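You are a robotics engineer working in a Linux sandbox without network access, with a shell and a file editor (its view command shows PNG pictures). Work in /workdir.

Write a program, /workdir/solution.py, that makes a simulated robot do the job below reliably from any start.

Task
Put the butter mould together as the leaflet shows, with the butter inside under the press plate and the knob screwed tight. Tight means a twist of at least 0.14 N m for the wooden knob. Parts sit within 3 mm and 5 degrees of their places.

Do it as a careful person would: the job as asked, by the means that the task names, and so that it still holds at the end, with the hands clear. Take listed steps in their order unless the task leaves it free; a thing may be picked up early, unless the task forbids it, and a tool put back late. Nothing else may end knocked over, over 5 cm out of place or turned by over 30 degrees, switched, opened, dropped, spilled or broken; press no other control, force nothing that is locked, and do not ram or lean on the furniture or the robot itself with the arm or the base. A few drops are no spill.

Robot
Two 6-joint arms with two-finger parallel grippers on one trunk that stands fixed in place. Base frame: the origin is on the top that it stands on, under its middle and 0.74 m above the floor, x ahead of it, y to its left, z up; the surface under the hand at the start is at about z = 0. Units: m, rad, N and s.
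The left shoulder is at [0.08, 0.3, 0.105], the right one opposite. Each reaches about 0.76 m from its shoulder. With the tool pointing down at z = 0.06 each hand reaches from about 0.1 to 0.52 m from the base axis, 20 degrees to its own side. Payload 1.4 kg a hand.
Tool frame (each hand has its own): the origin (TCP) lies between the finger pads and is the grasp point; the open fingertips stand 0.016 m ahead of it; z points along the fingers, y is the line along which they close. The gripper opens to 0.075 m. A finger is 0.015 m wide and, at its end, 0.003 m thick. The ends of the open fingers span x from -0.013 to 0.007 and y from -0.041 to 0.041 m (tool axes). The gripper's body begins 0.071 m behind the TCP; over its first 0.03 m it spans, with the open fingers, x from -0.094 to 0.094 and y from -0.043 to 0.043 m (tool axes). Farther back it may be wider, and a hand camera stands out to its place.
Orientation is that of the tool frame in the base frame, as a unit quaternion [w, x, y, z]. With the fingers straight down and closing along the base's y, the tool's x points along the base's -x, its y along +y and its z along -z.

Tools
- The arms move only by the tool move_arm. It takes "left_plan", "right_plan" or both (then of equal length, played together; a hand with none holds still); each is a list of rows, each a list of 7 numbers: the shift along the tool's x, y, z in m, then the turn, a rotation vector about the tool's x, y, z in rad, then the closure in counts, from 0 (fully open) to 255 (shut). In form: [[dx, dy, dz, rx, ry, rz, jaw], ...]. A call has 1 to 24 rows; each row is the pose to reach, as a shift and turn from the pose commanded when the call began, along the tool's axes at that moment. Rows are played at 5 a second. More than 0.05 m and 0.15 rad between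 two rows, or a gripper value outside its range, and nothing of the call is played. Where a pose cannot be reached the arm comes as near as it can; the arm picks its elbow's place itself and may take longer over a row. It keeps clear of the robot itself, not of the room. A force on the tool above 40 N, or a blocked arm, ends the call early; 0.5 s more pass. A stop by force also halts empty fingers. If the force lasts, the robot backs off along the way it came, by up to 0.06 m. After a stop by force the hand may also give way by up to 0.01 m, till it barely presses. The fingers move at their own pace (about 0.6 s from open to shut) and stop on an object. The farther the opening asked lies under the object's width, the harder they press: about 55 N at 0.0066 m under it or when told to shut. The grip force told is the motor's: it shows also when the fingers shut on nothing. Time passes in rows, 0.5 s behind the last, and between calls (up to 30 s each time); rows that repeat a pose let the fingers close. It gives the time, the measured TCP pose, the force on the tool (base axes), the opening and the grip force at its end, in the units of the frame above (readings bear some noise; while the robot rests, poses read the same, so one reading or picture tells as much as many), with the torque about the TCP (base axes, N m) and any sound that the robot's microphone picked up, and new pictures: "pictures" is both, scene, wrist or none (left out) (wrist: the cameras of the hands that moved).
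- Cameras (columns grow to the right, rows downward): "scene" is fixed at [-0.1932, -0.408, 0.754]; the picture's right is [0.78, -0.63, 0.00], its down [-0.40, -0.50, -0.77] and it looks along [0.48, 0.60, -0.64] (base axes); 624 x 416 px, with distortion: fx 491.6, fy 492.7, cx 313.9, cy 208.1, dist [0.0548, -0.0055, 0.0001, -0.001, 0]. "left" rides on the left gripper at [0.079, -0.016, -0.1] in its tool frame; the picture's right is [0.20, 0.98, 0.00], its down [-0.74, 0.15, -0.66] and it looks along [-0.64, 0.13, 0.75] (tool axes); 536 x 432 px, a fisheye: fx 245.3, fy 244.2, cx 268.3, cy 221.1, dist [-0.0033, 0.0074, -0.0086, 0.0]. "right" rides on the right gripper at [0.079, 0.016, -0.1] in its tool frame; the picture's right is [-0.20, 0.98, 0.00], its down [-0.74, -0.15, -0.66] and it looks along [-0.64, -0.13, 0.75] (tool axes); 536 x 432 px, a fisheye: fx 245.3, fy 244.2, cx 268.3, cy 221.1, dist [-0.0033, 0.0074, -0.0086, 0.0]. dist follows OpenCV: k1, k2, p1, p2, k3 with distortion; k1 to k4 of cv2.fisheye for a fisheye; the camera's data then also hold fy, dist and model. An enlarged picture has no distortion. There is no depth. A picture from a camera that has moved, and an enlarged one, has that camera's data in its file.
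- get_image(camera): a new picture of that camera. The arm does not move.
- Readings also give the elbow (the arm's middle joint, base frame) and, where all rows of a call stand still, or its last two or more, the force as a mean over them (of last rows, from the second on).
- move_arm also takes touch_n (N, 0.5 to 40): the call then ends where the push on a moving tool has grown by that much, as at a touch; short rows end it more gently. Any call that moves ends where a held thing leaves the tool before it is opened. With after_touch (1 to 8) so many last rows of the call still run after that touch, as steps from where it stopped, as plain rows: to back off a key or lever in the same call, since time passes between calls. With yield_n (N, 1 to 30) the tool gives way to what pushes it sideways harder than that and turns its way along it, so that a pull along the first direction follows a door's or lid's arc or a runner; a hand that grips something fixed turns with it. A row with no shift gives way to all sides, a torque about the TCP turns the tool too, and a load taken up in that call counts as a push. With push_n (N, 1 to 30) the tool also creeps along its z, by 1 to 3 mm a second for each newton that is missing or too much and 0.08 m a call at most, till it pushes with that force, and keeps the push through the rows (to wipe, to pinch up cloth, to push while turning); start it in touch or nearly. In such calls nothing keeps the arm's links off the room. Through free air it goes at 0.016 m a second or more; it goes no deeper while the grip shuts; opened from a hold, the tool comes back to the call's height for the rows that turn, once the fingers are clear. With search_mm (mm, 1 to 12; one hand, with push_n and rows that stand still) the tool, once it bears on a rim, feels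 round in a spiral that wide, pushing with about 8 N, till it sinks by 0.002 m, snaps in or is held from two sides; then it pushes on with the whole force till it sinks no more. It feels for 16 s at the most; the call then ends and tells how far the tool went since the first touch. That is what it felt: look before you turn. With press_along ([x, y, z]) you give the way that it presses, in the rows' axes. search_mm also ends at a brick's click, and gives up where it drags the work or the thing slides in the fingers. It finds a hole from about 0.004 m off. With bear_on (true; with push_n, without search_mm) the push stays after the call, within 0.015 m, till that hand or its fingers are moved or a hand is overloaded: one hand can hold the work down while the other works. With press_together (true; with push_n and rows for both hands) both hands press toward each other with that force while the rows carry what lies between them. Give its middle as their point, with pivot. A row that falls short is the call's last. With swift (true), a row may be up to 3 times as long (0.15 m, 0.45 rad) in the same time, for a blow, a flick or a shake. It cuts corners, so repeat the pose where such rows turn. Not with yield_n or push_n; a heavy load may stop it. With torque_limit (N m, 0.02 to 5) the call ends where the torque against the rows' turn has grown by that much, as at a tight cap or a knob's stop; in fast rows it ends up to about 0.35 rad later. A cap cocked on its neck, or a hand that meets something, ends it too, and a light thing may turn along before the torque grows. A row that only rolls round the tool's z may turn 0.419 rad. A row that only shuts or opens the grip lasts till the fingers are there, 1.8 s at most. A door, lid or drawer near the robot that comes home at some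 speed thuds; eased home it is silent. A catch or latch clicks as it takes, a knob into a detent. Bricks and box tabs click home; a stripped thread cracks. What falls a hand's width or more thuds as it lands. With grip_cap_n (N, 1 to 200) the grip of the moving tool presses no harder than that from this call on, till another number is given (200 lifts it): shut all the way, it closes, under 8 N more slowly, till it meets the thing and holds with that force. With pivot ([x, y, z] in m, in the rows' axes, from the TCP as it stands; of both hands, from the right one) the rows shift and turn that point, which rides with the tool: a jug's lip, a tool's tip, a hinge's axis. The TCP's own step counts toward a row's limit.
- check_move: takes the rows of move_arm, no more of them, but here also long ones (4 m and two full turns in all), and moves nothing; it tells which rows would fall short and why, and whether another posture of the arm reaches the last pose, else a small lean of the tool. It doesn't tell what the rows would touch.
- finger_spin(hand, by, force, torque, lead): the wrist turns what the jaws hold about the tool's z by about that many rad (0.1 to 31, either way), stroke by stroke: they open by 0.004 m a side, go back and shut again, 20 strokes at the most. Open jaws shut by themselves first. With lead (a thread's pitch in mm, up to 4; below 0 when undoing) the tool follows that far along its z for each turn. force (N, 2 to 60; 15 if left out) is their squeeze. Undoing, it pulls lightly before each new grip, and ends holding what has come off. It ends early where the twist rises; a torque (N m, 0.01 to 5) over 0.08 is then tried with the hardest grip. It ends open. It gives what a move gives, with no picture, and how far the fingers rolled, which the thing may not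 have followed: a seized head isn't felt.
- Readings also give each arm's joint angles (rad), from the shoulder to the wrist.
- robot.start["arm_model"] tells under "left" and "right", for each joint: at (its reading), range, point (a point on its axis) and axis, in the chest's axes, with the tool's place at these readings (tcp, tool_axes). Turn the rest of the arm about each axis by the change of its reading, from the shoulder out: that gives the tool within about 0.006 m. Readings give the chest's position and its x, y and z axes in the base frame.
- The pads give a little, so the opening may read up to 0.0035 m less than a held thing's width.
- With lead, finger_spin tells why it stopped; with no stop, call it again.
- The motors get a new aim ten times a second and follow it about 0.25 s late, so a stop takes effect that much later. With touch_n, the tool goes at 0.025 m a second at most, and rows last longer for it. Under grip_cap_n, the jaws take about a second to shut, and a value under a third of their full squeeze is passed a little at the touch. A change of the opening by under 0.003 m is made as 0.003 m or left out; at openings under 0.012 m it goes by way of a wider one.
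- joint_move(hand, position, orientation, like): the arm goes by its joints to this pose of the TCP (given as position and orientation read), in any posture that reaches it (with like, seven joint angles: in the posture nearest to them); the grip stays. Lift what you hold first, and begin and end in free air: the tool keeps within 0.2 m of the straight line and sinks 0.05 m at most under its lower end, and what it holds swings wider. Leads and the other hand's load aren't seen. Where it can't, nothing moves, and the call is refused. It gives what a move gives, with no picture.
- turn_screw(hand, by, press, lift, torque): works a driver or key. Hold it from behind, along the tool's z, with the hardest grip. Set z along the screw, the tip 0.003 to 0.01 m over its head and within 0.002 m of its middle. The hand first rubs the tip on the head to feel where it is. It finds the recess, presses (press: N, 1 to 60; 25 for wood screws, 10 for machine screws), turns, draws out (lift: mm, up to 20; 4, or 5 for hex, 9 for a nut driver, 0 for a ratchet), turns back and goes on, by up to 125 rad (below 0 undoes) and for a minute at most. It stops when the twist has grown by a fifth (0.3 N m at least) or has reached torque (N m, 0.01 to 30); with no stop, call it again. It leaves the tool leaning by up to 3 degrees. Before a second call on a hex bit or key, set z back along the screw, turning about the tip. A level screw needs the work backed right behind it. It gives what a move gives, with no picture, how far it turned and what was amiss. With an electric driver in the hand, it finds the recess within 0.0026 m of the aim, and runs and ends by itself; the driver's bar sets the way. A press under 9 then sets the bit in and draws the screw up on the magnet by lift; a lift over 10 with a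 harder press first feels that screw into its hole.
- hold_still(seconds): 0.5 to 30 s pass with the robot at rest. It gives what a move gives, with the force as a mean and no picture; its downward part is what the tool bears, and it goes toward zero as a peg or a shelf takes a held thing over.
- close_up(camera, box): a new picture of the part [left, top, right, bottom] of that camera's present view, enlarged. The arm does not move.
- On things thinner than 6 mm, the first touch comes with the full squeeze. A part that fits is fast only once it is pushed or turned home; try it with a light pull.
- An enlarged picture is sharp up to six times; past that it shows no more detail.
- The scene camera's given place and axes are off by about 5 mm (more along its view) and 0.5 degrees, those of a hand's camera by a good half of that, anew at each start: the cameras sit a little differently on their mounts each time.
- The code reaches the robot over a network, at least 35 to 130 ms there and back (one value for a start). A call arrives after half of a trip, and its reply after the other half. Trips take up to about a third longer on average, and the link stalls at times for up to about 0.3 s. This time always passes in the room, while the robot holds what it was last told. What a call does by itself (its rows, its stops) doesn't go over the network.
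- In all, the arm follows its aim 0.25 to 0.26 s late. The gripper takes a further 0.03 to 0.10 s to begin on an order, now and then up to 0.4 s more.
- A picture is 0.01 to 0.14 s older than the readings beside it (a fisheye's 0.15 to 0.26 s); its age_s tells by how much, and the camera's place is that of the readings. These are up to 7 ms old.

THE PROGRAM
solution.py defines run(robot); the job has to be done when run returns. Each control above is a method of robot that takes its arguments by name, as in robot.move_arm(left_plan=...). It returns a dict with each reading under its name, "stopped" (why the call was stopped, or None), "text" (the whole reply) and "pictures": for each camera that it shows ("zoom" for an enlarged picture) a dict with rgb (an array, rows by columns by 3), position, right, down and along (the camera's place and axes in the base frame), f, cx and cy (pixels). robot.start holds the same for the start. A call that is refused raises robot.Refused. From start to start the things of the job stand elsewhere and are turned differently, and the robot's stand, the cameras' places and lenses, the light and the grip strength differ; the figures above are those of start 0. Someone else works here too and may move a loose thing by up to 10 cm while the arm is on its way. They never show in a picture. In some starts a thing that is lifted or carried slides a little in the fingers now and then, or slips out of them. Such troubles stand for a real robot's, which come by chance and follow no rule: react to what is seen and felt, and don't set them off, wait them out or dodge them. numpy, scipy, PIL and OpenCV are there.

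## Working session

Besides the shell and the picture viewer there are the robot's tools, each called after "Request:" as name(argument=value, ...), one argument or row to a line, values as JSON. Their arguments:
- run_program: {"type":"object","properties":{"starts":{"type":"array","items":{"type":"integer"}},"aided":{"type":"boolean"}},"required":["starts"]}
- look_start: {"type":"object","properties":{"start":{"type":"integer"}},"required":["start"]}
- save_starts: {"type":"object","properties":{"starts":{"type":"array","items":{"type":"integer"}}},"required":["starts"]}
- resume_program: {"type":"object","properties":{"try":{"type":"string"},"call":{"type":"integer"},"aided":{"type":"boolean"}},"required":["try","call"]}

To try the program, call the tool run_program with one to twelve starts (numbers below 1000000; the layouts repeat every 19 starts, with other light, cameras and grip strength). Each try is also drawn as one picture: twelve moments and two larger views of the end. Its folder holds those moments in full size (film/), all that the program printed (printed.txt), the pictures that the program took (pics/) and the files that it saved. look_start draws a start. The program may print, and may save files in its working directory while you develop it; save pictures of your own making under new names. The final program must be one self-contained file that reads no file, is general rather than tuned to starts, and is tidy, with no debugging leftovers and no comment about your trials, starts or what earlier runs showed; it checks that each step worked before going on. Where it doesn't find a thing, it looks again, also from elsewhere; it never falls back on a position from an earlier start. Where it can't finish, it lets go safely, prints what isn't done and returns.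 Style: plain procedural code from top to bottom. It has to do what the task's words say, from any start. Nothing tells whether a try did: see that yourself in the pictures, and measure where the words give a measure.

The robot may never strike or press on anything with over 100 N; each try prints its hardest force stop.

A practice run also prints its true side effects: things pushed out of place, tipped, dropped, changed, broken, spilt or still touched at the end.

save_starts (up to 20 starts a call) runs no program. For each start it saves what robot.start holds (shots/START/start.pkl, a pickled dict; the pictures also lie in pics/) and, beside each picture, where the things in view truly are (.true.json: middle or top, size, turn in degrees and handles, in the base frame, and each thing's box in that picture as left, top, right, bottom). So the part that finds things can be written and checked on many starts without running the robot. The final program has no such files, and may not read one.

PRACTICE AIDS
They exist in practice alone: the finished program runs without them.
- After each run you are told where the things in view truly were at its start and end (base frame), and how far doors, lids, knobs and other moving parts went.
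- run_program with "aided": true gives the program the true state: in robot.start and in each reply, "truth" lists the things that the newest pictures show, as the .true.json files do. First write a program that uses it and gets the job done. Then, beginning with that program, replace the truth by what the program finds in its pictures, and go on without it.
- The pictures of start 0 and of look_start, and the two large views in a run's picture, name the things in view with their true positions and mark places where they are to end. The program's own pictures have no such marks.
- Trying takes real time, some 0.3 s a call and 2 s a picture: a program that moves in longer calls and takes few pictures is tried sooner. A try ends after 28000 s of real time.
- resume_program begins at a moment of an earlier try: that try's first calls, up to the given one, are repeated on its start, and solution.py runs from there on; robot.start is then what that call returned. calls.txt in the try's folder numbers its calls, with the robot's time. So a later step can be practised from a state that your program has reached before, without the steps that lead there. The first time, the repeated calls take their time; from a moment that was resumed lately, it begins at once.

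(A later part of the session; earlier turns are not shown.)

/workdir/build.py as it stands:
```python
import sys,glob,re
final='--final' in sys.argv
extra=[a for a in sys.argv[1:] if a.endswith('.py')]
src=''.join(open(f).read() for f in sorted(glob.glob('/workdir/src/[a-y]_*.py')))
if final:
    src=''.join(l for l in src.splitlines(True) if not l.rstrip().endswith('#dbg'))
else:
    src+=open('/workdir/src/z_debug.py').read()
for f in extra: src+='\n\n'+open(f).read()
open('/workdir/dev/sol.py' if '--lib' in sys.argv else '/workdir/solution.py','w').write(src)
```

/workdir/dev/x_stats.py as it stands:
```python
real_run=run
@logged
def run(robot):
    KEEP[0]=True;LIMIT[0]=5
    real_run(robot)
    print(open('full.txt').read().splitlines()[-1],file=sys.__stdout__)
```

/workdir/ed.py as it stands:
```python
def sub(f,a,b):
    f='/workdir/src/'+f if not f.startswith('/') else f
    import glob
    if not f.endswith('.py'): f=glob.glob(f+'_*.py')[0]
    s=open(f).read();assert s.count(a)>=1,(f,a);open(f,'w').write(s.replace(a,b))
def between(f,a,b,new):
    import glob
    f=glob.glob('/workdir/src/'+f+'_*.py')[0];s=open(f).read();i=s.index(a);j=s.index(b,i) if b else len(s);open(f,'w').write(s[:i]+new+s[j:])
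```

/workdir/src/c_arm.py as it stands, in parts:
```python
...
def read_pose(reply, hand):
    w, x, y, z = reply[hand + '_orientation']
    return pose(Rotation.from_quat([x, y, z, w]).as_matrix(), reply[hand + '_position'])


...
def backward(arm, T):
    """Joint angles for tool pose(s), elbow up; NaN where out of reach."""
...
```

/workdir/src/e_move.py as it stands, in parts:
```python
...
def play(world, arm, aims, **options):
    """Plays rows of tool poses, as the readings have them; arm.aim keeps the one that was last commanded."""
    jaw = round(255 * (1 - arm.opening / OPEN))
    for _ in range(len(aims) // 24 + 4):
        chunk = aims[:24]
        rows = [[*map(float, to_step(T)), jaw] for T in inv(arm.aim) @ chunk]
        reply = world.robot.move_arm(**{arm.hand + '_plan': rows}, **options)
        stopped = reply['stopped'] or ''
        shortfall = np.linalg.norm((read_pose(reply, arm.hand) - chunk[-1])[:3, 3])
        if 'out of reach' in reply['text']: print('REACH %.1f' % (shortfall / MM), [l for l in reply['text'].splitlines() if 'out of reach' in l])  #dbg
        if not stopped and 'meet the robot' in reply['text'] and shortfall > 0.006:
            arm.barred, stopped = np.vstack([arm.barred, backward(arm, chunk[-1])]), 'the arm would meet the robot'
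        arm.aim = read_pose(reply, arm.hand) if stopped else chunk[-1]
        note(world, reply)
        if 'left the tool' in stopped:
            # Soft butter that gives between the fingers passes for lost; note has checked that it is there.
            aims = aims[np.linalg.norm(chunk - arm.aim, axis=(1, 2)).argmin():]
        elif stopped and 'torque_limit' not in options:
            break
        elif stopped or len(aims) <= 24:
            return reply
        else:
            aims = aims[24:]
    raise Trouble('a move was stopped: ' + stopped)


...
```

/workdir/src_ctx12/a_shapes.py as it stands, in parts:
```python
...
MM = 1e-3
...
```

Request:
run_program(
  starts=[92,93,94,95,96,97,98,99,100,101,102,103],
)

```text
start 92: the program ran to its end; ended at 809 s after 399 calls; force stops 0; side effects: none; picture: runs/079_start92/film.png
truly, at the start (base frame, m): mould base middle [0.247, -0.079, 0.011], turned -178.0 degrees; mould side middle [0.193, 0.179, 0.045], turned 79.0 degrees; mould end middle [0.386, 0.151, 0.04], turned -81.0 degrees; mould clamp middle [0.296, -0.544, 0.02], turned -43.0 degrees; mould side middle [0.251, 0.168, 0.045], turned 79.0 degrees; mould end middle [0.396, 0.092, 0.04], turned -81.0 degrees; mould clamp middle [0.193, -0.224, 0.02], turned 3.0 degrees; butter block middle [0.396, -0.386, 0.029], turned -79.0 degrees; press plate middle [0.175, -0.451, 0.016], turned 102.0 degrees; wooden knob middle [0.424, -0.201, 0.019], turned 40.0 degrees; butter dish middle [0.396, -0.386, 0.005], turned -79.0 degrees; end holder middle [0.391, 0.122, 0.012], turned -81.0 degrees; side holder middle [0.222, 0.174, 0.012], turned -101.0 degrees; scrubbing brush middle [0.71, 0.373, 0.042], turned -96.0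 degrees; leaflet middle [0.645, -0.061, 0.133], turned -92.0 degrees
truly, at the end (base frame, m): mould base middle [0.247, -0.08, 0.011], turned -178.0 degrees; mould side middle [0.249, -0.114, 0.047], turned 2.0 degrees; mould end middle [0.314, -0.077, 0.052], turned -178.0 degrees; mould clamp middle [0.162, -0.083, 0.072], turned 2.0 degrees; mould side middle [0.246, -0.045, 0.047], turned -178.0 degrees; mould end middle [0.181, -0.083, 0.052], turned -178.0 degrees; mould clamp middle [0.333, -0.076, 0.072], turned 2.0 degrees; butter block middle [0.248, -0.08, 0.047], turned 3.0 degrees; press plate middle [0.247, -0.08, 0.088], turned -178.0 degrees; wooden knob middle [0.247, -0.08, 0.111], turned -71.0 degrees; butter dish middle [0.396, -0.386, 0.005], turned -79.0 degrees; side holder middle [0.222, 0.174, 0.012], turned -101.0 degrees; end holder middle [0.391, 0.122, 0.012], turned -81.0 degrees
The mould is together and the knob is tight.

start 93: the program ran to its end; ended at 856 s after 435 calls; force stops 0; side effects: none; picture: runs/079_start93/film.png
truly, at the start (base frame, m): mould base middle [0.3, 0.012, 0.011], turned -156.0 degrees; mould side middle [0.231, 0.3, 0.045], turned 114.0 degrees; mould end middle [0.452, 0.262, 0.04], turned -84.0 degrees; mould clamp middle [0.193, -0.159, 0.02], turned -81.0 degrees; mould side middle [0.286, 0.324, 0.045], turned 114.0 degrees; mould end middle [0.458, 0.202, 0.04], turned -84.0 degrees; mould clamp middle [0.191, -0.422, 0.02], turned 88.0 degrees; butter block middle [0.458, -0.221, 0.029], turned -90.0 degrees; press plate middle [0.477, -0.381, 0.016], turned -20.0 degrees; wooden knob middle [0.291, -0.146, 0.019], turned 57.0 degrees; end holder middle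 [0.455, 0.232, 0.012], turned -84.0 degrees; butter dish middle [0.458, -0.221, 0.005], turned -90.0 degrees; side holder middle [0.259, 0.312, 0.012], turned -66.0 degrees; leaflet middle [0.667, -0.058, 0.133], turned -94.0 degrees; scrubbing brush middle [0.71, 0.473, 0.042], turned -96.0 degrees
truly, at the end (base frame, m): mould base middle [0.3, 0.012, 0.011], turned -156.0 degrees; mould side middle [0.314, -0.02, 0.047], turned 24.0 degrees; mould end middle [0.359, 0.04, 0.052], turned -156.0 degrees; mould clamp middle [0.221, -0.023, 0.072], turned 24.0 degrees; mould side middle [0.285, 0.044, 0.047], turned -156.0 degrees; mould end middle [0.238, -0.015, 0.052], turned -156.0 degrees; mould clamp middle [0.377, 0.048, 0.072], turned -156.0 degrees; press plate middle [0.299, 0.011, 0.088], turned 24.0 degrees; wooden knob middle [0.299, 0.011, 0.111], turned 84.0 degrees; side holder middle [0.259, 0.312, 0.012], turned -66.0 degrees; end holder middle [0.455, 0.232, 0.012], turned -84.0 degrees; butter dish middle [0.458, -0.221, 0.005], turned -90.0 degrees
Trouble: the knob is not where it was.
The mould is together and the knob is tight.

start 94: the program ran to its end; ended at 900 s after 439 calls; force stops 0; side effects: none; picture: runs/079_start94/film.png
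truly, at the start (base frame, m): mould base middle [0.221, 0.122, 0.011], turned 178.0 degrees; mould side middle [0.222, 0.458, 0.045], turned 83.0 degrees; mould end middle [0.443, 0.473, 0.04], turned -94.0 degrees; mould clamp middle [0.231, -0.015, 0.02], turned -89.0 degrees; mould side middle [0.282, 0.451, 0.045], turned 83.0 degrees; mould end middle [0.44, 0.413, 0.04], turned -94.0 degrees; mould clamp middle [0.515, -0.086, 0.02], turned -176.0 degrees; butter block middle [0.426, -0.033, 0.029], turned -86.0 degrees; press plate middle [0.267, -0.14, 0.016], turned -128.0 degrees; wooden knob middle [0.57, -0.161, 0.019], turned -100.0 degrees; side holder middle [0.252, 0.455, 0.012], turned -97.0 degrees; butter dish middle [0.426, -0.033, 0.005], turned -86.0 degrees; end holder middle [0.441, 0.443, 0.012], turned -94.0 degrees
truly, at the end (base frame, m): mould base middle [0.221, 0.122, 0.011], turned 178.0 degrees; mould side middle [0.222, 0.157, 0.047], turned 178.0 degrees; mould end middle [0.154, 0.124, 0.052], turned 178.0 degrees; mould clamp middle [0.307, 0.119, 0.072], turned 178.0 degrees; mould side middle [0.22, 0.087, 0.047], turned -2.0 degrees; mould end middle [0.288, 0.12, 0.052], turned 178.0 degrees; mould clamp middle [0.136, 0.124, 0.072], turned 178.0 degrees; press plate middle [0.221, 0.121, 0.088], turned 178.0 degrees; wooden knob middle [0.221, 0.121, 0.111], turned -58.0 degrees; side holder middle [0.252, 0.455, 0.012], turned -97.0 degrees; end holder middle [0.442, 0.443, 0.012], turned -94.0 degrees
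Trouble: the plate slipped out of the fingers.
The mould is together and the knob is tight.

start 95: the program ran to its end; ended at 961 s after 507 calls; force stops 0; side effects: none; picture: runs/079_start95/film.png
truly, at the start (base frame, m): mould base middle [0.387, 0.336, 0.011], turned 26.0 degrees; mould side middle [0.215, 0.617, 0.045], turned 66.0 degrees; mould end middle [0.447, 0.556, 0.04], turned -102.0 degrees; mould clamp middle [0.165, 0.265, 0.02], turned -169.0 degrees; mould side middle [0.269, 0.592, 0.045], turned 66.0 degrees; mould end middle [0.435, 0.497, 0.04], turned -102.0 degrees; mould clamp middle [0.536, -0.099, 0.02], turned -16.0 degrees; butter block middle [0.44, 0.036, 0.029], turned -90.0 degrees; press plate middle [0.373, -0.167, 0.016], turned 59.0 degrees; wooden knob middle [0.139, -0.062, 0.019], turned -21.0 degrees; leaflet middle [0.644, 0.272, 0.133], turned -88.0 degrees; end holder middle [0.441, 0.526, 0.012], turned -102.0 degrees; butter dish middle [0.44, 0.036, 0.005], turned -90.0 degrees; side holder middle [0.242, 0.605, 0.012], turned -114.0 degrees
truly, at the end (base frame, m): mould base middle [0.387, 0.336, 0.011], turned 26.0 degrees; mould side middle [0.372, 0.367, 0.047], turned -154.0 degrees; mould end middle [0.328, 0.306, 0.052], turned -154.0 degrees; mould clamp middle [0.312, 0.298, 0.072], turned 26.0 degrees; mould side middle [0.403, 0.305, 0.047], turned 26.0 degrees; mould end middle [0.448, 0.365, 0.052], turned -154.0 degrees; mould clamp middle [0.464, 0.373, 0.072], turned -154.0 degrees; press plate middle [0.388, 0.336, 0.088], turned 26.0 degrees; wooden knob middle [0.388, 0.336, 0.111], turned -1.0 degrees; side holder middle [0.242, 0.605, 0.012], turned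 -114.0 degrees; end holder middle [0.441, 0.526, 0.012], turned -102.0 degrees
Trouble: a move was stopped: the arm would meet the robot.
Trouble: a move was stopped: the arm would meet the robot.
The mould is together and the knob is tight.

start 96: the program ran to its end; ended at 783 s after 363 calls; force stops 0; side effects: none; picture: runs/079_start96/film.png
truly, at the start (base frame, m): mould base middle [0.296, 0.056, 0.011], turned -70.0 degrees; mould side middle [0.192, 0.408, 0.045], turned 111.0 degrees; mould end middle [0.397, 0.32, 0.04], turned -57.0 degrees; mould clamp middle [0.444, 0.106, 0.02], turned -3.0 degrees; mould side middle [0.248, 0.43, 0.045], turned 111.0 degrees; mould end middle [0.429, 0.27, 0.04], turned -57.0 degrees; mould clamp middle [0.109, -0.09, 0.02], turned -102.0 degrees; butter block middle [0.469, -0.092, 0.029], turned -87.0 degrees; press plate middle [0.289, -0.313, 0.016], turned 14.0 degrees; wooden knob middle [0.471, -0.313, 0.019], turned -165.0 degrees; side holder middle [0.22, 0.419, 0.012], turned -69.0 degrees; butter dish middle [0.469, -0.092, 0.005], turned -87.0 degrees; end holder middle [0.413, 0.295, 0.012], turned -57.0 degrees; leaflet middle [0.651, 0.055, 0.133], turned -94.0 degrees; scrubbing brush middle [0.71, 0.573, 0.042], turned -96.0 degrees
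truly, at the end (base frame, m): mould base middle [0.296, 0.056, 0.011], turned -70.0 degrees; mould side middle [0.329, 0.069, 0.047], turned 110.0 degrees; mould end middle [0.319, -0.006, 0.052], turned -70.0 degrees; mould clamp middle [0.267, 0.137, 0.072], turned 110.0 degrees; mould side middle [0.263, 0.045, 0.047], turned -70.0 degrees; mould end middle [0.274, 0.119, 0.052], turned -70.0 degrees; mould clamp middle [0.325, -0.023, 0.072], turned 110.0 degrees; butter block middle [0.296, 0.055, 0.047], turned -70.0 degrees; press plate middle [0.181, -0.118, 0.016], turned -4.0 degrees; wooden knob middle [0.471, -0.313, 0.019], turned -165.0 degrees; butter dish middle [0.469, -0.092, 0.005], turned -87.0 degrees
Trouble: the plate is not where it was.
Trouble: the plate slipped out of the fingers.
Trouble: a move was stopped: the arm would meet the robot.
Trouble: a move was stopped: the arm would meet the robot.
Trouble: a move was stopped: the arm would meet the robot.
Trouble: a move was stopped: the arm would meet the robot.
Trouble: a move was stopped: the arm would meet the robot.
Trouble: a move was stopped: the arm would meet the robot.
Trouble: a move was stopped: the arm would meet the robot.
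Trouble: a move was stopped: the arm would meet the robot.
Trouble: a move was stopped: the arm would meet the robot.
Trouble: the plate could not be put in.
Trouble: a move was stopped: the arm would meet the robot.
Not done: plate (1), knob (1)

start 97: the program ran to its end; ended at 798 s after 395 calls; force stops 0; side effects: none; picture: runs/079_start97/film.png
truly, at the start (base frame, m): mould base middle [0.228, 0.051, 0.011], turned -31.0 degrees; mould side middle [0.212, 0.358, 0.045], turned 81.0 degrees; mould end middle [0.47, 0.317, 0.04], turned -92.0 degrees; mould clamp middle [0.202, -0.151, 0.02], turned -173.0 degrees; mould side middle [0.271, 0.348, 0.045], turned 81.0 degrees; mould end middle [0.468, 0.257, 0.04], turned -92.0 degrees; mould clamp middle [0.244, -0.422, 0.02], turned -102.0 degrees; butter block middle [0.393, -0.167, 0.029], turned -95.0 degrees; press plate middle [0.274, -0.301, 0.016], turned -4.0 degrees; wooden knob middle [0.487, -0.272, 0.019], turned 109.0 degrees; end holder middle [0.469, 0.287, 0.012], turned -92.0 degrees; butter dish middle [0.393, -0.167, 0.005], turned -95.0 degrees; side holder middle [0.241, 0.353, 0.012], turned -99.0 degrees; scrubbing brush middle [0.66, 0.523, 0.042], turned -96.0 degrees; leaflet middle [0.616, -0.003, 0.133], turned -93.0 degrees
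truly, at the end (base frame, m): mould base middle [0.228, 0.051, 0.011], turned -31.0 degrees; mould side middle [0.21, 0.022, 0.047], turned -31.0 degrees; mould end middle [0.285, 0.018, 0.052], turned 149.0 degrees; mould clamp middle [0.301, 0.008, 0.072], turned 149.0 degrees; mould side middle [0.246, 0.082, 0.047], turned 149.0 degrees; mould end middle [0.17, 0.086, 0.052], turned 149.0 degrees; mould clamp middle [0.154, 0.095, 0.072], turned -31.0 degrees; press plate middle [0.227, 0.052, 0.088], turned 149.0 degrees; wooden knob middle [0.227, 0.052, 0.111], turned 144.0 degrees; side holder middle [0.241, 0.353, 0.012], turned -99.0 degrees; end holder middle [0.469, 0.288, 0.012], turned -93.0 degrees; butter dish middle [0.393, -0.167, 0.005], turned -95.0 degrees
The mould is together and the knob is tight.

start 98: the program ran to its end; ended at 951 s after 436 calls; force stops 0; side effects: none; picture: runs/079_start98/film.png
truly, at the start (base frame, m): mould base middle [0.348, 0.376, 0.011], turned 175.0 degrees; mould side middle [0.262, 0.634, 0.045], turned 76.0 degrees; mould end middle [0.504, 0.566, 0.04], turned -100.0 degrees; mould clamp middle [0.347, 0.233, 0.02], turned 22.0 degrees; mould side middle [0.32, 0.62, 0.045], turned 76.0 degrees; mould end middle [0.494, 0.507, 0.04], turned -100.0 degrees; mould clamp middle [0.259, 0.198, 0.02], turned -132.0 degrees; butter block middle [0.401, 0.013, 0.029], turned -78.0 degrees; press plate middle [0.178, 0.024, 0.016], turned -8.0 degrees; wooden knob middle [0.512, 0.278, 0.019], turned -9.0 degrees; leaflet middle [0.657, 0.238, 0.133], turned -88.0 degrees; end holder middle [0.499, 0.537, 0.012], turned -100.0 degrees; butter dish middle [0.401, 0.013, 0.005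], turned -78.0 degrees; side holder middle [0.291, 0.627, 0.012], turned -104.0 degrees
truly, at the end (base frame, m): mould base middle [0.348, 0.376, 0.011], turned 175.0 degrees; mould side middle [0.351, 0.411, 0.047], turned 175.0 degrees; mould end middle [0.281, 0.382, 0.052], turned -6.0 degrees; mould clamp middle [0.263, 0.384, 0.072], turned 174.0 degrees; mould side middle [0.345, 0.341, 0.047], turned -5.0 degrees; mould end middle [0.414, 0.369, 0.052], turned -5.0 degrees; mould clamp middle [0.433, 0.368, 0.072], turned -6.0 degrees; butter block middle [0.348, 0.376, 0.047], turned -5.0 degrees; press plate middle [0.347, 0.376, 0.088], turned -5.0 degrees; wooden knob middle [0.347, 0.376, 0.111], turned -123.0 degrees; side holder middle [0.291, 0.627, 0.012], turned -104.0 degrees; end holder middle [0.499, 0.537, 0.012], turned -100.0 degrees
Trouble: the side slipped out of the fingers.
The mould is together and the knob is tight.

start 99: the program ran to its end; ended at 777 s after 398 calls; force stops 0; side effects: none; picture: runs/079_start99/film.png
truly, at the start (base frame, m): mould base middle [0.227, -0.047, 0.011], turned -173.0 degrees; mould side middle [0.184, 0.187, 0.045], turned 78.0 degrees; mould end middle [0.414, 0.203, 0.04], turned -65.0 degrees; mould clamp middle [0.335, -0.283, 0.02], turned -13.0 degrees; mould side middle [0.242, 0.175, 0.045], turned 78.0 degrees; mould end middle [0.439, 0.149, 0.04], turned -65.0 degrees; mould clamp middle [0.477, 0.02, 0.02], turned 27.0 degrees; butter block middle [0.459, -0.212, 0.029], turned -86.0 degrees; press plate middle [0.208, -0.364, 0.016], turned -137.0 degrees; wooden knob middle [0.555, -0.293, 0.019], turned 172.0 degrees; butter dish middle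 [0.459, -0.212, 0.005], turned -86.0 degrees; end holder middle [0.427, 0.176, 0.012], turned -65.0 degrees; side holder middle [0.213, 0.181, 0.012], turned -102.0 degrees; leaflet middle [0.672, 0.049, 0.133], turned -91.0 degrees; scrubbing brush middle [0.71, 0.473, 0.042], turned -96.0 degrees
truly, at the end (base frame, m): mould base middle [0.227, -0.047, 0.011], turned -173.0 degrees; mould side middle [0.23, -0.082, 0.047], turned 7.0 degrees; mould end middle [0.292, -0.039, 0.052], turned -173.0 degrees; mould clamp middle [0.311, -0.037, 0.072], turned 7.0 degrees; mould side middle [0.222, -0.013, 0.047], turned -173.0 degrees; mould end middle [0.16, -0.056, 0.052], turned -173.0 degrees; mould clamp middle [0.141, -0.058, 0.072], turned 7.0 degrees; butter block middle [0.226, -0.048, 0.047], turned -173.0 degrees; press plate middle [0.227, -0.048, 0.088], turned -174.0 degrees; wooden knob middle [0.227, -0.048, 0.111], turned -129.0 degrees; side holder middle [0.213, 0.181, 0.012], turned -102.0 degrees; end holder middle [0.427, 0.176, 0.012], turned -65.0 degrees; butter dish middle [0.459, -0.212, 0.005], turned -86.0 degrees
The mould is together and the knob is tight.

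start 100: the program ran to its end; ended at 786 s after 396 calls; force stops 0; side effects: none; picture: runs/079_start100/film.png
truly, at the start (base frame, m): mould base middle [0.277, 0.307, 0.011], turned -157.0 degrees; mould side middle [0.193, 0.583, 0.045], turned 116.0 degrees; mould end middle [0.402, 0.558, 0.04], turned -55.0 degrees; mould clamp middle [0.164, 0.116, 0.02], turned 78.0 degrees; mould side middle [0.247, 0.609, 0.045], turned 116.0 degrees; mould end middle [0.436, 0.509, 0.04], turned -55.0 degrees; mould clamp middle [0.315, 0.109, 0.02], turned 128.0 degrees; butter block middle [0.45, 0.036, 0.029], turned -91.0 degrees; press plate middle [0.139, -0.089, 0.016], turned 15.0 degrees; wooden knob middle [0.324, -0.098, 0.019], turned 43.0 degrees; leaflet middle [0.639, 0.325, 0.133], turned -93.0 degrees; end holder middle [0.419, 0.534, 0.012], turned -55.0 degrees; butter dish middle [0.45, 0.036, 0.005], turned -91.0 degrees; side holder middle [0.22, 0.596, 0.012], turned -64.0 degrees
truly, at the end (base frame, m): mould base middle [0.276, 0.307, 0.011], turned -157.0 degrees; mould side middle [0.263, 0.34, 0.047], turned -158.0 degrees; mould end middle [0.214, 0.282, 0.052], turned -157.0 degrees; mould clamp middle [0.355, 0.34, 0.072], turned 22.0 degrees; mould side middle [0.289, 0.275, 0.047], turned 22.0 degrees; mould end middle [0.338, 0.333, 0.052], turned -157.0 degrees; mould clamp middle [0.197, 0.275, 0.072], turned 22.0 degrees; press plate middle [0.277, 0.307, 0.088], turned 22.0 degrees; wooden knob middle [0.277, 0.307, 0.111], turned -7.0 degrees; side holder middle [0.22, 0.596, 0.012], turned -64.0 degrees; end holder middle [0.419, 0.534, 0.012], turned -55.0 degrees
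The mould is together and the knob is tight.

start 101: the program ran to its end; ended at 822 s after 448 calls; force stops 0; side effects: none; picture: runs/079_start101/film.png
truly, at the start (base frame, m): mould base middle [0.239, 0.212, 0.011], turned 81.0 degrees; mould side middle [0.167, 0.479, 0.045], turned 106.0 degrees; mould end middle [0.447, 0.378, 0.04], turned -115.0 degrees; mould clamp middle [0.336, -0.039, 0.02], turned -163.0 degrees; mould side middle [0.225, 0.495, 0.045], turned 106.0 degrees; mould end middle [0.422, 0.323, 0.04], turned -115.0 degrees; mould clamp middle [0.455, -0.149, 0.02], turned 48.0 degrees; butter block middle [0.482, 0.026, 0.029], turned -88.0 degrees; press plate middle [0.222, -0.027, 0.016], turned -118.0 degrees; wooden knob middle [0.38, 0.121, 0.019], turned 100.0 degrees; end holder middle [0.434, 0.35, 0.012], turned -115.0 degrees; leaflet middle [0.66, 0.227, 0.133], turned -91.0 degrees; side holder middle [0.196, 0.487, 0.012], turned -74.0 degrees; butter dish middle [0.482, 0.026, 0.005], turned -88.0 degrees
truly, at the end (base frame, m): mould base middle [0.239, 0.212, 0.011], turned 81.0 degrees; mould side middle [0.204, 0.218, 0.047], turned -99.0 degrees; mould end middle [0.228, 0.147, 0.052], turned -99.0 degrees; mould clamp middle [0.226, 0.128, 0.072], turned -99.0 degrees; mould side middle [0.273, 0.207, 0.047], turned 81.0 degrees; mould end middle [0.249, 0.279, 0.052], turned -99.0 degrees; mould clamp middle [0.252, 0.297, 0.072], turned 81.0 degrees; butter block middle [0.239, 0.211, 0.047], turned -98.0 degrees; press plate middle [0.239, 0.213, 0.088], turned -100.0 degrees; wooden knob middle [0.239, 0.213, 0.111], turned -157.0 degrees; side holder middle [0.196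, 0.487, 0.012], turned -74.0 degrees; end holder middle [0.434, 0.35, 0.012], turned -115.0 degrees
The mould is together and the knob is tight.

start 102: the program ran to its end; ended at 879 s after 478 calls; force stops 0; side effects: none; picture: runs/079_start102/film.png
truly, at the start (base frame, m): mould base middle [0.356, 0.331, 0.011], turned 3.0 degrees; mould side middle [0.227, 0.528, 0.045], turned 117.0 degrees; mould end middle [0.449, 0.529, 0.04], turned -58.0 degrees; mould clamp middle [0.337, -0.133, 0.02], turned -51.0 degrees; mould side middle [0.281, 0.556, 0.045], turned 117.0 degrees; mould end middle [0.48, 0.478, 0.04], turned -58.0 degrees; mould clamp middle [0.327, 0.171, 0.02], turned -86.0 degrees; butter block middle [0.472, 0.057, 0.029], turned -85.0 degrees; press plate middle [0.327, -0.014, 0.016], turned -16.0 degrees; wooden knob middle [0.342, 0.063, 0.019], turned -174.0 degrees; side holder middle [0.254, 0.542, 0.012], turned -63.0 degrees; end holder middle [0.465, 0.503, 0.012], turned -58.0 degrees; butter dish middle [0.472, 0.057, 0.005], turned -85.0 degrees
truly, at the end (base frame, m): mould base middle [0.356, 0.331, 0.011], turned 3.0 degrees; mould side middle [0.358, 0.296, 0.047], turned 3.0 degrees; mould end middle [0.422, 0.334, 0.052], turned 3.0 degrees; mould clamp middle [0.271, 0.327, 0.072], turned -178.0 degrees; mould side middle [0.354, 0.366, 0.047], turned -177.0 degrees; mould end middle [0.289, 0.328, 0.052], turned 3.0 degrees; mould clamp middle [0.442, 0.334, 0.072], turned 3.0 degrees; butter block middle [0.354, 0.33, 0.047], turned 2.0 degrees; press plate middle [0.355, 0.33, 0.088], turned 1.0 degrees; wooden knob middle [0.355, 0.33, 0.111], turned -130.0 degrees;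 side holder middle [0.254, 0.542, 0.012], turned -63.0 degrees; end holder middle [0.464, 0.504, 0.012], turned -58.0 degrees
The mould is together and the knob is tight.

start 103: the program ran to its end; ended at 799 s after 407 calls; force stops 0; side effects: none; picture: runs/079_start103/film.png
truly, at the start (base frame, m): mould base middle [0.287, 0.02, 0.011], turned -179.0 degrees; mould side middle [0.205, 0.26, 0.045], turned 84.0 degrees; mould end middle [0.468, 0.196, 0.04], turned -79.0 degrees; mould clamp middle [0.326, -0.144, 0.02], turned 9.0 degrees; mould side middle [0.265, 0.253, 0.045], turned 84.0 degrees; mould end middle [0.48, 0.137, 0.04], turned -79.0 degrees; mould clamp middle [0.2, -0.349, 0.02], turned 141.0 degrees; butter block middle [0.469, -0.229, 0.029], turned -85.0 degrees; press plate middle [0.445, -0.411, 0.016], turned -34.0 degrees; wooden knob middle [0.272, -0.218, 0.019], turned 131.0 degrees; butter dish middle [0.469, -0.229, 0.005], turned -85.0 degrees; end holder middle [0.474, 0.167, 0.012], turned -79.0 degrees; side holder middle [0.235, 0.257, 0.012], turned -96.0 degrees; leaflet middle [0.65, -0.05, 0.133], turned -92.0 degrees; scrubbing brush middle [0.71, 0.473, 0.042], turned -96.0 degrees
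truly, at the end (base frame, m): mould base middle [0.287, 0.02, 0.011], turned -179.0 degrees; mould side middle [0.287, -0.015, 0.047], turned 1.0 degrees; mould end middle [0.354, 0.021, 0.052], turned -179.0 degrees; mould clamp middle [0.202, 0.018, 0.072], turned 1.0 degrees; mould side middle [0.286, 0.055, 0.047], turned -179.0 degrees; mould end middle [0.22, 0.018, 0.052], turned -179.0 degrees; mould clamp middle [0.372, 0.021, 0.072], turned -179.0 degrees; press plate middle [0.287, 0.019, 0.088], turned 1.0 degrees; wooden knob middle [0.287, 0.019, 0.111], turned 179.0 degrees; side holder middle [0.235, 0.257, 0.012], turned -96.0 degrees; butter dish middle [0.469, -0.229, 0.005], turned -85.0 degrees; end holder middle [0.474, 0.167, 0.012], turned -79.0 degrees
The mould is together and the knob is tight.
```

View /workdir/runs/079_start96/film.png

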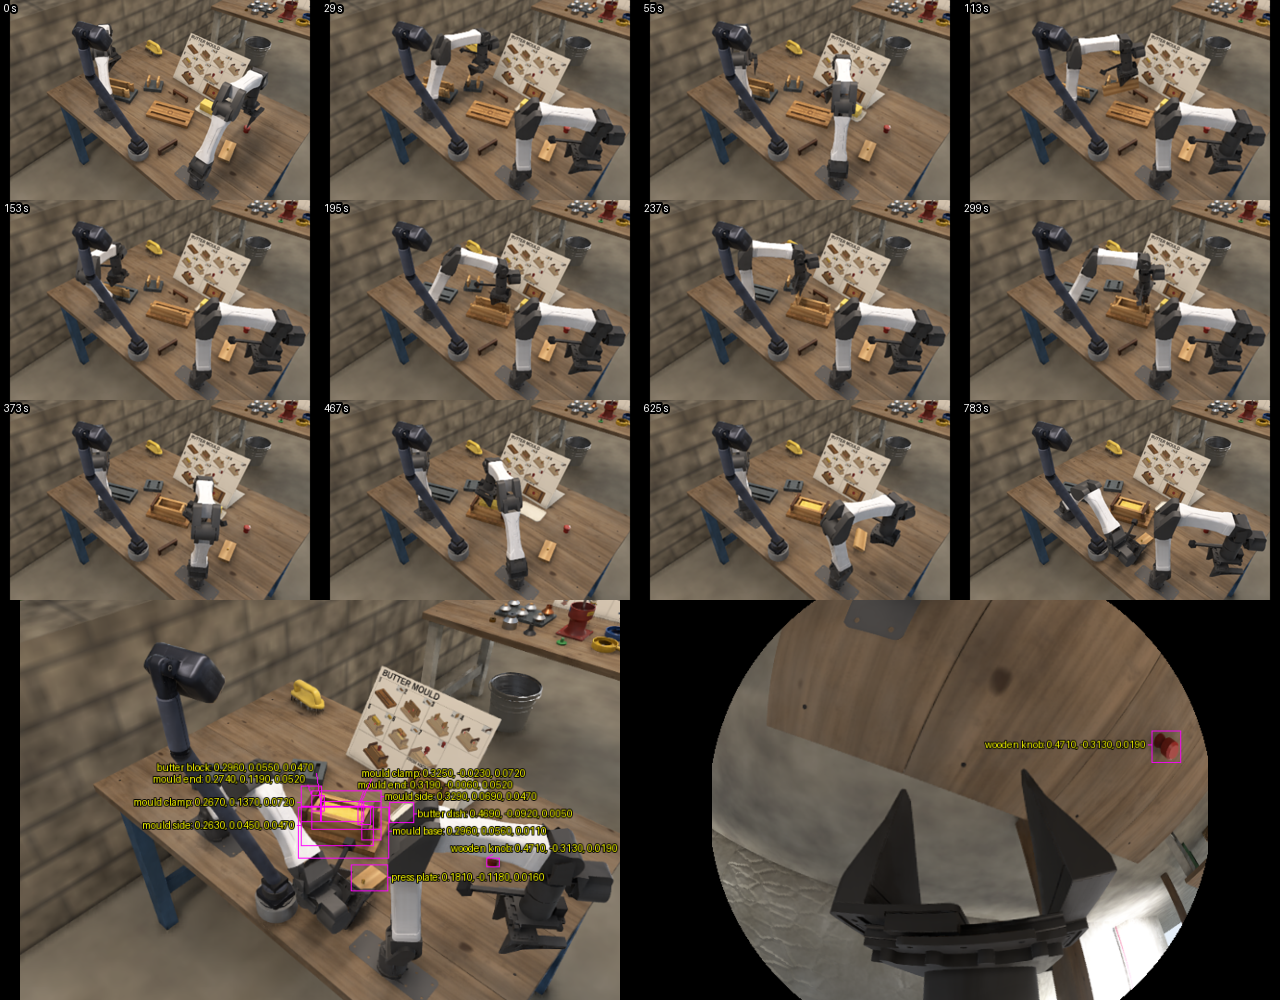

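```bash
cd /workdir && ls runs/079_start96 runs/079_start96/film && tail -45 runs/079_start96/calls.txt | cut -c1-260
```

```text
runs/079_start96:
calls.txt
film
film.png
pics
printed.txt
solution.py

runs/079_start96/film:
00_0s.png
01_29s.png
02_55s.png
03_113s.png
04_153s.png
05_195s.png
06_237s.png
07_299s.png
08_373s.png
09_467s.png
10_625s.png
11_783s.png
319 706.8 s move_arm
320 710.2 s move_arm
321 710.4 s get_image
322 710.5 s close_up
323 713.3 s move_arm
324 713.4 s get_image
325 713.5 s close_up
326 715.2 s move_arm
327 717.0 s move_arm
328 721.8 s move_arm
329 721.9 s get_image
330 722.0 s close_up
331 722.2 s close_up
332 726.6 s move_arm
333 732.1 s move_arm
334 735.1 s move_arm
335 735.2 s get_image
336 735.3 s close_up
337 739.4 s move_arm
338 739.5 s get_image
339 739.7 s close_up
340 741.9 s move_arm
341 742.1 s get_image
342 742.2 s close_up
343 743.8 s move_arm
344 745.0 s move_arm
345 747.2 s move_arm
346 752.4 s move_arm
347 757.5 s move_arm
348 759.7 s move_arm
349 761.6 s move_arm
350 763.8 s move_arm
351 766.0 s move_arm
352 766.1 s get_image
353 766.2 s close_up
354 766.4 s close_up
355 771.1 s move_arm
356 773.8 s move_arm
357 775.0 s move_arm
358 776.0 s move_arm
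359 777.8 s move_arm
360 779.3 s move_arm
361 780.7 s move_arm
362 782.0 s move_arm
363 783.1 s move_arm
```

```bash
cd /workdir && PYTHONPATH=. python3 - <<'E'
from ed import *
sub('e', "        if not stopped and 'meet the robot' in reply['text'] and shortfall > 0.006:\n",
"        if 'meet the robot' in reply['text']: print('MEET', arm.hand, 'short %.1f' % (shortfall / MM), 'from', np.degrees(arm.joints), 'to', np.degrees(backward(arm, chunk[-1])), 'at', np.degrees(backward(arm, read_pose(reply, arm.hand))), read_pose(reply, arm.hand)[:3, 3] * 1e3, [l for l in reply['text'].splitlines() if 'meet the' in l])  #dbg\n        if not stopped and 'meet the robot' in reply['text'] and shortfall > 0.006:\n")
E
python3 build.py dev/x_stats.py; grep -a -l "meet the robot" runs/*/full.txt runs/*/printed.txt 2>/dev/null | tr '\n' ' '; ls dev; cat dev/x_resume.py
```

```text
runs/051_start36/full.txt runs/058_start38/full.txt runs/059_start55/full.txt runs/064_start57/full.txt runs/077_start76/full.txt runs/049_start36/printed.txt runs/079_start95/printed.txt runs/079_start96/printed.txt __pycache__
b7.txt
bm.pkl
cal0.pkl
cal1.pkl
cal2.pkl
cal3.pkl
cal4.pkl
cal5.pkl
cal6.pkl
cal7.pkl
cal8.pkl
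cal9.pkl
chaos.txt
colours.pkl
end0.pkl
end1.pkl
f0.txt
f1.txt
fit17.pkl
fit7.pkl
fit8.pkl
k0.py
kin.pkl
lay.py
lint.py
mont.py
nudge0.pkl
nudge1.pkl
o1.txt
o2.txt
pres0.pkl
pres1.pkl
resume.txt
self.npy
slide0.pkl
slide1.pkl
sol.py
sum.sh
t1.py
t10.py
t11.py
t12.py
t13.py
t14.py
t15.py
t16.py
t17.py
t2.py
t3.py
t4.py
t5.py
t6.py
t7.py
t8.py
t9.py
t_44.py
t_a.py
t_b.py
t_b4.py
t_b7.py
t_bd.py
t_bd2.py
t_bd3.py
t_bd4.py
t_bd5.py
t_bd6.py
t_bias.py
t_bmodel.py
t_bmodel2.py
t_butter.py
t_disc.py
t_end.py
t_flip.py
t_flip2.py
t_flip3.py
t_flip4.py
t_fric.py
t_insp.py
t_meet.py
t_mem.py
t_nudge.py
t_phase.py
t_pick.py
t_plan36.py
t_pres.py
t_pres2.py
t_rad.py
t_rad2.py
t_rad3.py
t_reach.py
t_refit2.py
t_sag.py
t_seek.py
t_self.py
t_self2.py
t_self3.py
t_show.py
t_slide.py
t_survey.py
t_survey2.py
t_worn.py
t_z.py
t_z2.py
v0.py
v1.py
v2.py
x_a.py
x_b4.py
x_b5.py
x_b6.py
x_b7.py
x_bdata.py
x_butter.py
x_butter2.py
x_butter3.py
x_centre.py
x_chaos.py
x_collect.py
x_drop.py
x_fric.py
x_knob.py
x_knob2.py
x_knob3.py
x_resume.py
x_self.py
x_side.py
x_stall.py
x_stats.py
x_trials.py
z0.pkl
z1.pkl
@logged
def run(robot):
    KEEP[0]=True;LIMIT[0]=6
    world,=restore(robot,open('/workdir/dev/resume.txt').read().split()[0])
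    for arm in world.arms:
        arm.force=robot.start[arm.hand+'_finger_force']
        if arm.holds and not hasattr(arm.grasp,'skew'): arm.grasp.skew=np.eye(4)
    n=int(open('/workdir/dev/resume.txt').read().split()[1]);left=lambda:sum(map(len,world.places.values()));goal=left()-n
    world.troubles=0
    while left()>max(goal,0) and world.troubles<6:
        went_well(next_step,world,next(k for k in PLACES if world.places[k]))
    stand_down(world)
    print('left',left(),'troubles',world.troubles,file=sys.__stdout__)
```

Request:
run_program(
  starts=[96,95],
)

```text
start 96: the program ran to its end; ended at 1055 s after 484 calls; force stops 0; side effects: none; picture: runs/080_start96/film.png
truly, at the start (base frame, m): mould base middle [0.296, 0.056, 0.011], turned -70.0 degrees; mould side middle [0.192, 0.408, 0.045], turned 111.0 degrees; mould end middle [0.397, 0.32, 0.04], turned -57.0 degrees; mould clamp middle [0.444, 0.106, 0.02], turned -3.0 degrees; mould side middle [0.248, 0.43, 0.045], turned 111.0 degrees; mould end middle [0.429, 0.27, 0.04], turned -57.0 degrees; mould clamp middle [0.109, -0.09, 0.02], turned -102.0 degrees; butter block middle [0.469, -0.092, 0.029], turned -87.0 degrees; press plate middle [0.289, -0.313, 0.016], turned 14.0 degrees; wooden knob middle [0.471, -0.313, 0.019], turned -165.0 degrees; side holder middle [0.22, 0.419, 0.012], turned -69.0 degrees; butter dish middle [0.469, -0.092, 0.005], turned -87.0 degrees; end holder middle [0.413, 0.295, 0.012], turned -57.0 degrees; leaflet middle [0.651, 0.055, 0.133], turned -94.0 degrees; scrubbing brush middle [0.71, 0.573, 0.042], turned -96.0 degrees
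truly, at the end (base frame, m): mould base middle [0.296, 0.056, 0.011], turned -70.0 degrees; mould side middle [0.329, 0.068, 0.047], turned 109.0 degrees; mould end middle [0.318, -0.007, 0.052], turned -70.0 degrees; mould clamp middle [0.268, 0.137, 0.072], turned 109.0 degrees; mould side middle [0.263, 0.045, 0.047], turned -71.0 degrees; mould end middle [0.273, 0.119, 0.052], turned -70.0 degrees; mould clamp middle [0.325, -0.025, 0.072], turned 109.0 degrees; butter block middle [0.296, 0.053, 0.047], turned -70.0 degrees; press plate middle [0.296, 0.055, 0.088], turned 109.0 degrees; wooden knob middle [0.296, 0.055, 0.111], turned -101.0 degrees; side holder middle [0.22, 0.419, 0.012], turned -69.0 degrees; end holder middle [0.413, 0.295, 0.012], turned -57.0 degrees
The mould is together and the knob is tight.

start 95: the program ran to its end; ended at 928 s after 482 calls; force stops 0; side effects: none; picture: runs/080_start95/film.png
truly, at the start (base frame, m): mould base middle [0.387, 0.336, 0.011], turned 26.0 degrees; mould side middle [0.215, 0.617, 0.045], turned 66.0 degrees; mould end middle [0.447, 0.556, 0.04], turned -102.0 degrees; mould clamp middle [0.165, 0.265, 0.02], turned -169.0 degrees; mould side middle [0.269, 0.592, 0.045], turned 66.0 degrees; mould end middle [0.435, 0.497, 0.04], turned -102.0 degrees; mould clamp middle [0.536, -0.099, 0.02], turned -16.0 degrees; butter block middle [0.44, 0.036, 0.029], turned -90.0 degrees; press plate middle [0.373, -0.167, 0.016], turned 59.0 degrees; wooden knob middle [0.139, -0.062, 0.019], turned -21.0 degrees; leaflet middle [0.644, 0.272, 0.133], turned -88.0 degrees; end holder middle [0.441, 0.526, 0.012], turned -102.0 degrees; butter dish middle [0.44,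 0.036, 0.005], turned -90.0 degrees; side holder middle [0.242, 0.605, 0.012], turned -114.0 degrees
truly, at the end (base frame, m): mould base middle [0.387, 0.336, 0.011], turned 26.0 degrees; mould side middle [0.372, 0.367, 0.047], turned -154.0 degrees; mould end middle [0.328, 0.306, 0.052], turned -154.0 degrees; mould clamp middle [0.464, 0.374, 0.072], turned 26.0 degrees; mould side middle [0.403, 0.305, 0.047], turned 26.0 degrees; mould end middle [0.447, 0.365, 0.052], turned -154.0 degrees; mould clamp middle [0.311, 0.299, 0.072], turned -154.0 degrees; press plate middle [0.389, 0.336, 0.088], turned 25.0 degrees; wooden knob middle [0.389, 0.336, 0.111], turned 3.0 degrees; side holder middle [0.242, 0.605, 0.012], turned -114.0 degrees; end holder middle [0.441, 0.526, 0.012], turned -102.0 degrees
The mould is together and the knob is tight.
```

```bash
cd /workdir && grep -a "MEET\|Trouble" runs/080_start9[56]/full.txt | cut -c1-420; cat dev/x_self.py | head -40; cat dev/t_self3.py | head -50; cat > dev/x_probe.py <<'E'
def run(robot):
    s=robot.start
    print(s['text'][:1500]); print(list(s))
E
python3 build.py dev/x_probe.py
```

```text
runs/080_start95/full.txt:MEET left short 9.4 from [ 58.5  -5.8 133.9  72.3 102.2 -17.6] to [ 57.2  -2.6 137.1  66.2 101.6 -18.9] at [ 57.   -4.  135.7  68.4 101.8 -19.3] [157.5 238.5  44.9] ["left hand out of reach, approached as far as the arm can: row 6 (row 6: the arm would meet the robot's body; short by 0.007 m and 0.0 rad)"]
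runs/080_start95/full.txt:Trouble: a move was stopped: the arm would meet the robot.
runs/080_start96/full.txt:Trouble: the plate is not where it was.
runs/080_start96/full.txt:Trouble: the plate slipped out of the fingers.
def run(robot):
    world=make_world(robot);rng=np.random.default_rng(1);out=[]
    t0=time.time()
    for arm in world.arms:
        follow(world,arm,way_to(arm,station(arm,0.0,0.28,0.16)))
    n=0
    while n<1600:
        arm=world.arms[n%2]
        r=rng.uniform(0.08,0.36);b=rng.uniform(-1.5,1.3)
        T=station(arm,b,r,rng.uniform(0.01,0.2),0)
        lean=rng.uniform(0,1.1);d=rng.uniform(0,2*np.pi)
        T=about(T[:3,3],turn(2,d)@turn(1,lean)@turn(2,-d))@T@turn(2,rng.uniform(-2.5,2.5))
        if slack(arm,T)<0.04 or T[0,3]<0.1: continue
        q=backward(arm,T)
        if q[2]<1.9: continue
        if moved(T,hand_points(0.03))[:,2].min()<-0.002: continue
        path=forward(arm,np.linspace(arm.joints,q,7)[1:])
        rows=[[*map(float,to_step(P)),0] for P in inv(arm.aim)@path]
        try: c=robot.check_move(**{arm.hand+'_plan':rows})
        except robot.Refused as e: print('refused',e);n+=1;continue
        out.append((arm.hand,q,T,c['text']));n+=1
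    pickle.dump((out,world.arms),open('self.pkl','wb'))
    print(sum('body' in o[3] for o in out),len(out),time.time()-t0, list(c.keys()))
import sys;sys.path.insert(0,'/workdir/dev')
from sol import *
from scipy.optimize import minimize
out,arms=pickle.load(open('/workdir/runs/050_start36/self.pkl','rb'))
np.set_printoptions(precision=3)
arm=arms[1]
print('wrist in tool',moved(inv(arm.tool),arm.points[5]))
y=np.array(['body' in o[3] for o in out]);Ts=np.array([o[2] for o in out]);q=np.array([o[1] for o in out])
foot=np.array([arms[HANDS.index(o[0])].points[0] for o in out]);foot[:,2]=0
def seg(P,a,b):
    d=b-a;t=np.clip(((P-a)*d).sum(-1)/(d*d).sum(-1),0,1);return np.linalg.norm(P-a-t[...,None]*d,axis=-1)
head=np.stack([np.cos(q[:,0]),np.sin(q[:,0]),0*q[:,0]],1)
S=foot+0.02*head+(0,0,.105)
E=S+0.264*(np.sin(q[:,1:2])*head+np.cos(q[:,1:2])*(0,0,1))
H=moved(Ts,hand_points(0.075))
def rep(n,d):
    o=np.argsort(d);ys=y[o];err=np.cumsum(~ys)+(ys.sum()-np.cumsum(ys));k=err.argmin()
    thr=np.sort(d[y])[[-1,-2,-3,-6,-12]]
    print(n,'best thr %.3f errs %d'%(d[o][k],err[k]),'top bad',thr,'good below',[(d[~y]<t).sum() for t in thr])

C=foot+(0,0,0.064)
best=None
for seed in range(5):
    rng=np.random.default_rng(seed)
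    def D(x):
        B=x.reshape(2,3)/10
        P=moved(Ts,np.c_[B[:,0],0*B[:,0],B[:,1]])
        return (np.linalg.norm(P-C[:,None],axis=-1)-B[:,2]).min(1)
    f=lambda x:np.minimum(np.logaddexp(0,np.where(y,1,-1)*D(x)/.004)*np.where(y,3,1),10+np.log1p(abs(D(x))*100)).sum()
    r=minimize(f,np.array([.84,-1.06,1,-.3,-.56,1.4])+rng.normal(0,.2,6),method='BFGS',options=dict(maxiter=150))
    if best is None or r.fun<best.fun: best=r
print(best.fun,best.x.reshape(2,3)/10);d=D(best.x);rep('fit',d)
for m in (0,.005,.01,.015,.02): print(m,(y&(d>m)).sum(),(~y&(d<m)).sum())
for k in np.nonzero(y&(d>0.005))[0]: print('%.3f'%d[k],Ts[k,:3,3],Ts[k,:3,2],q[k],out[k][3][20:130])
```

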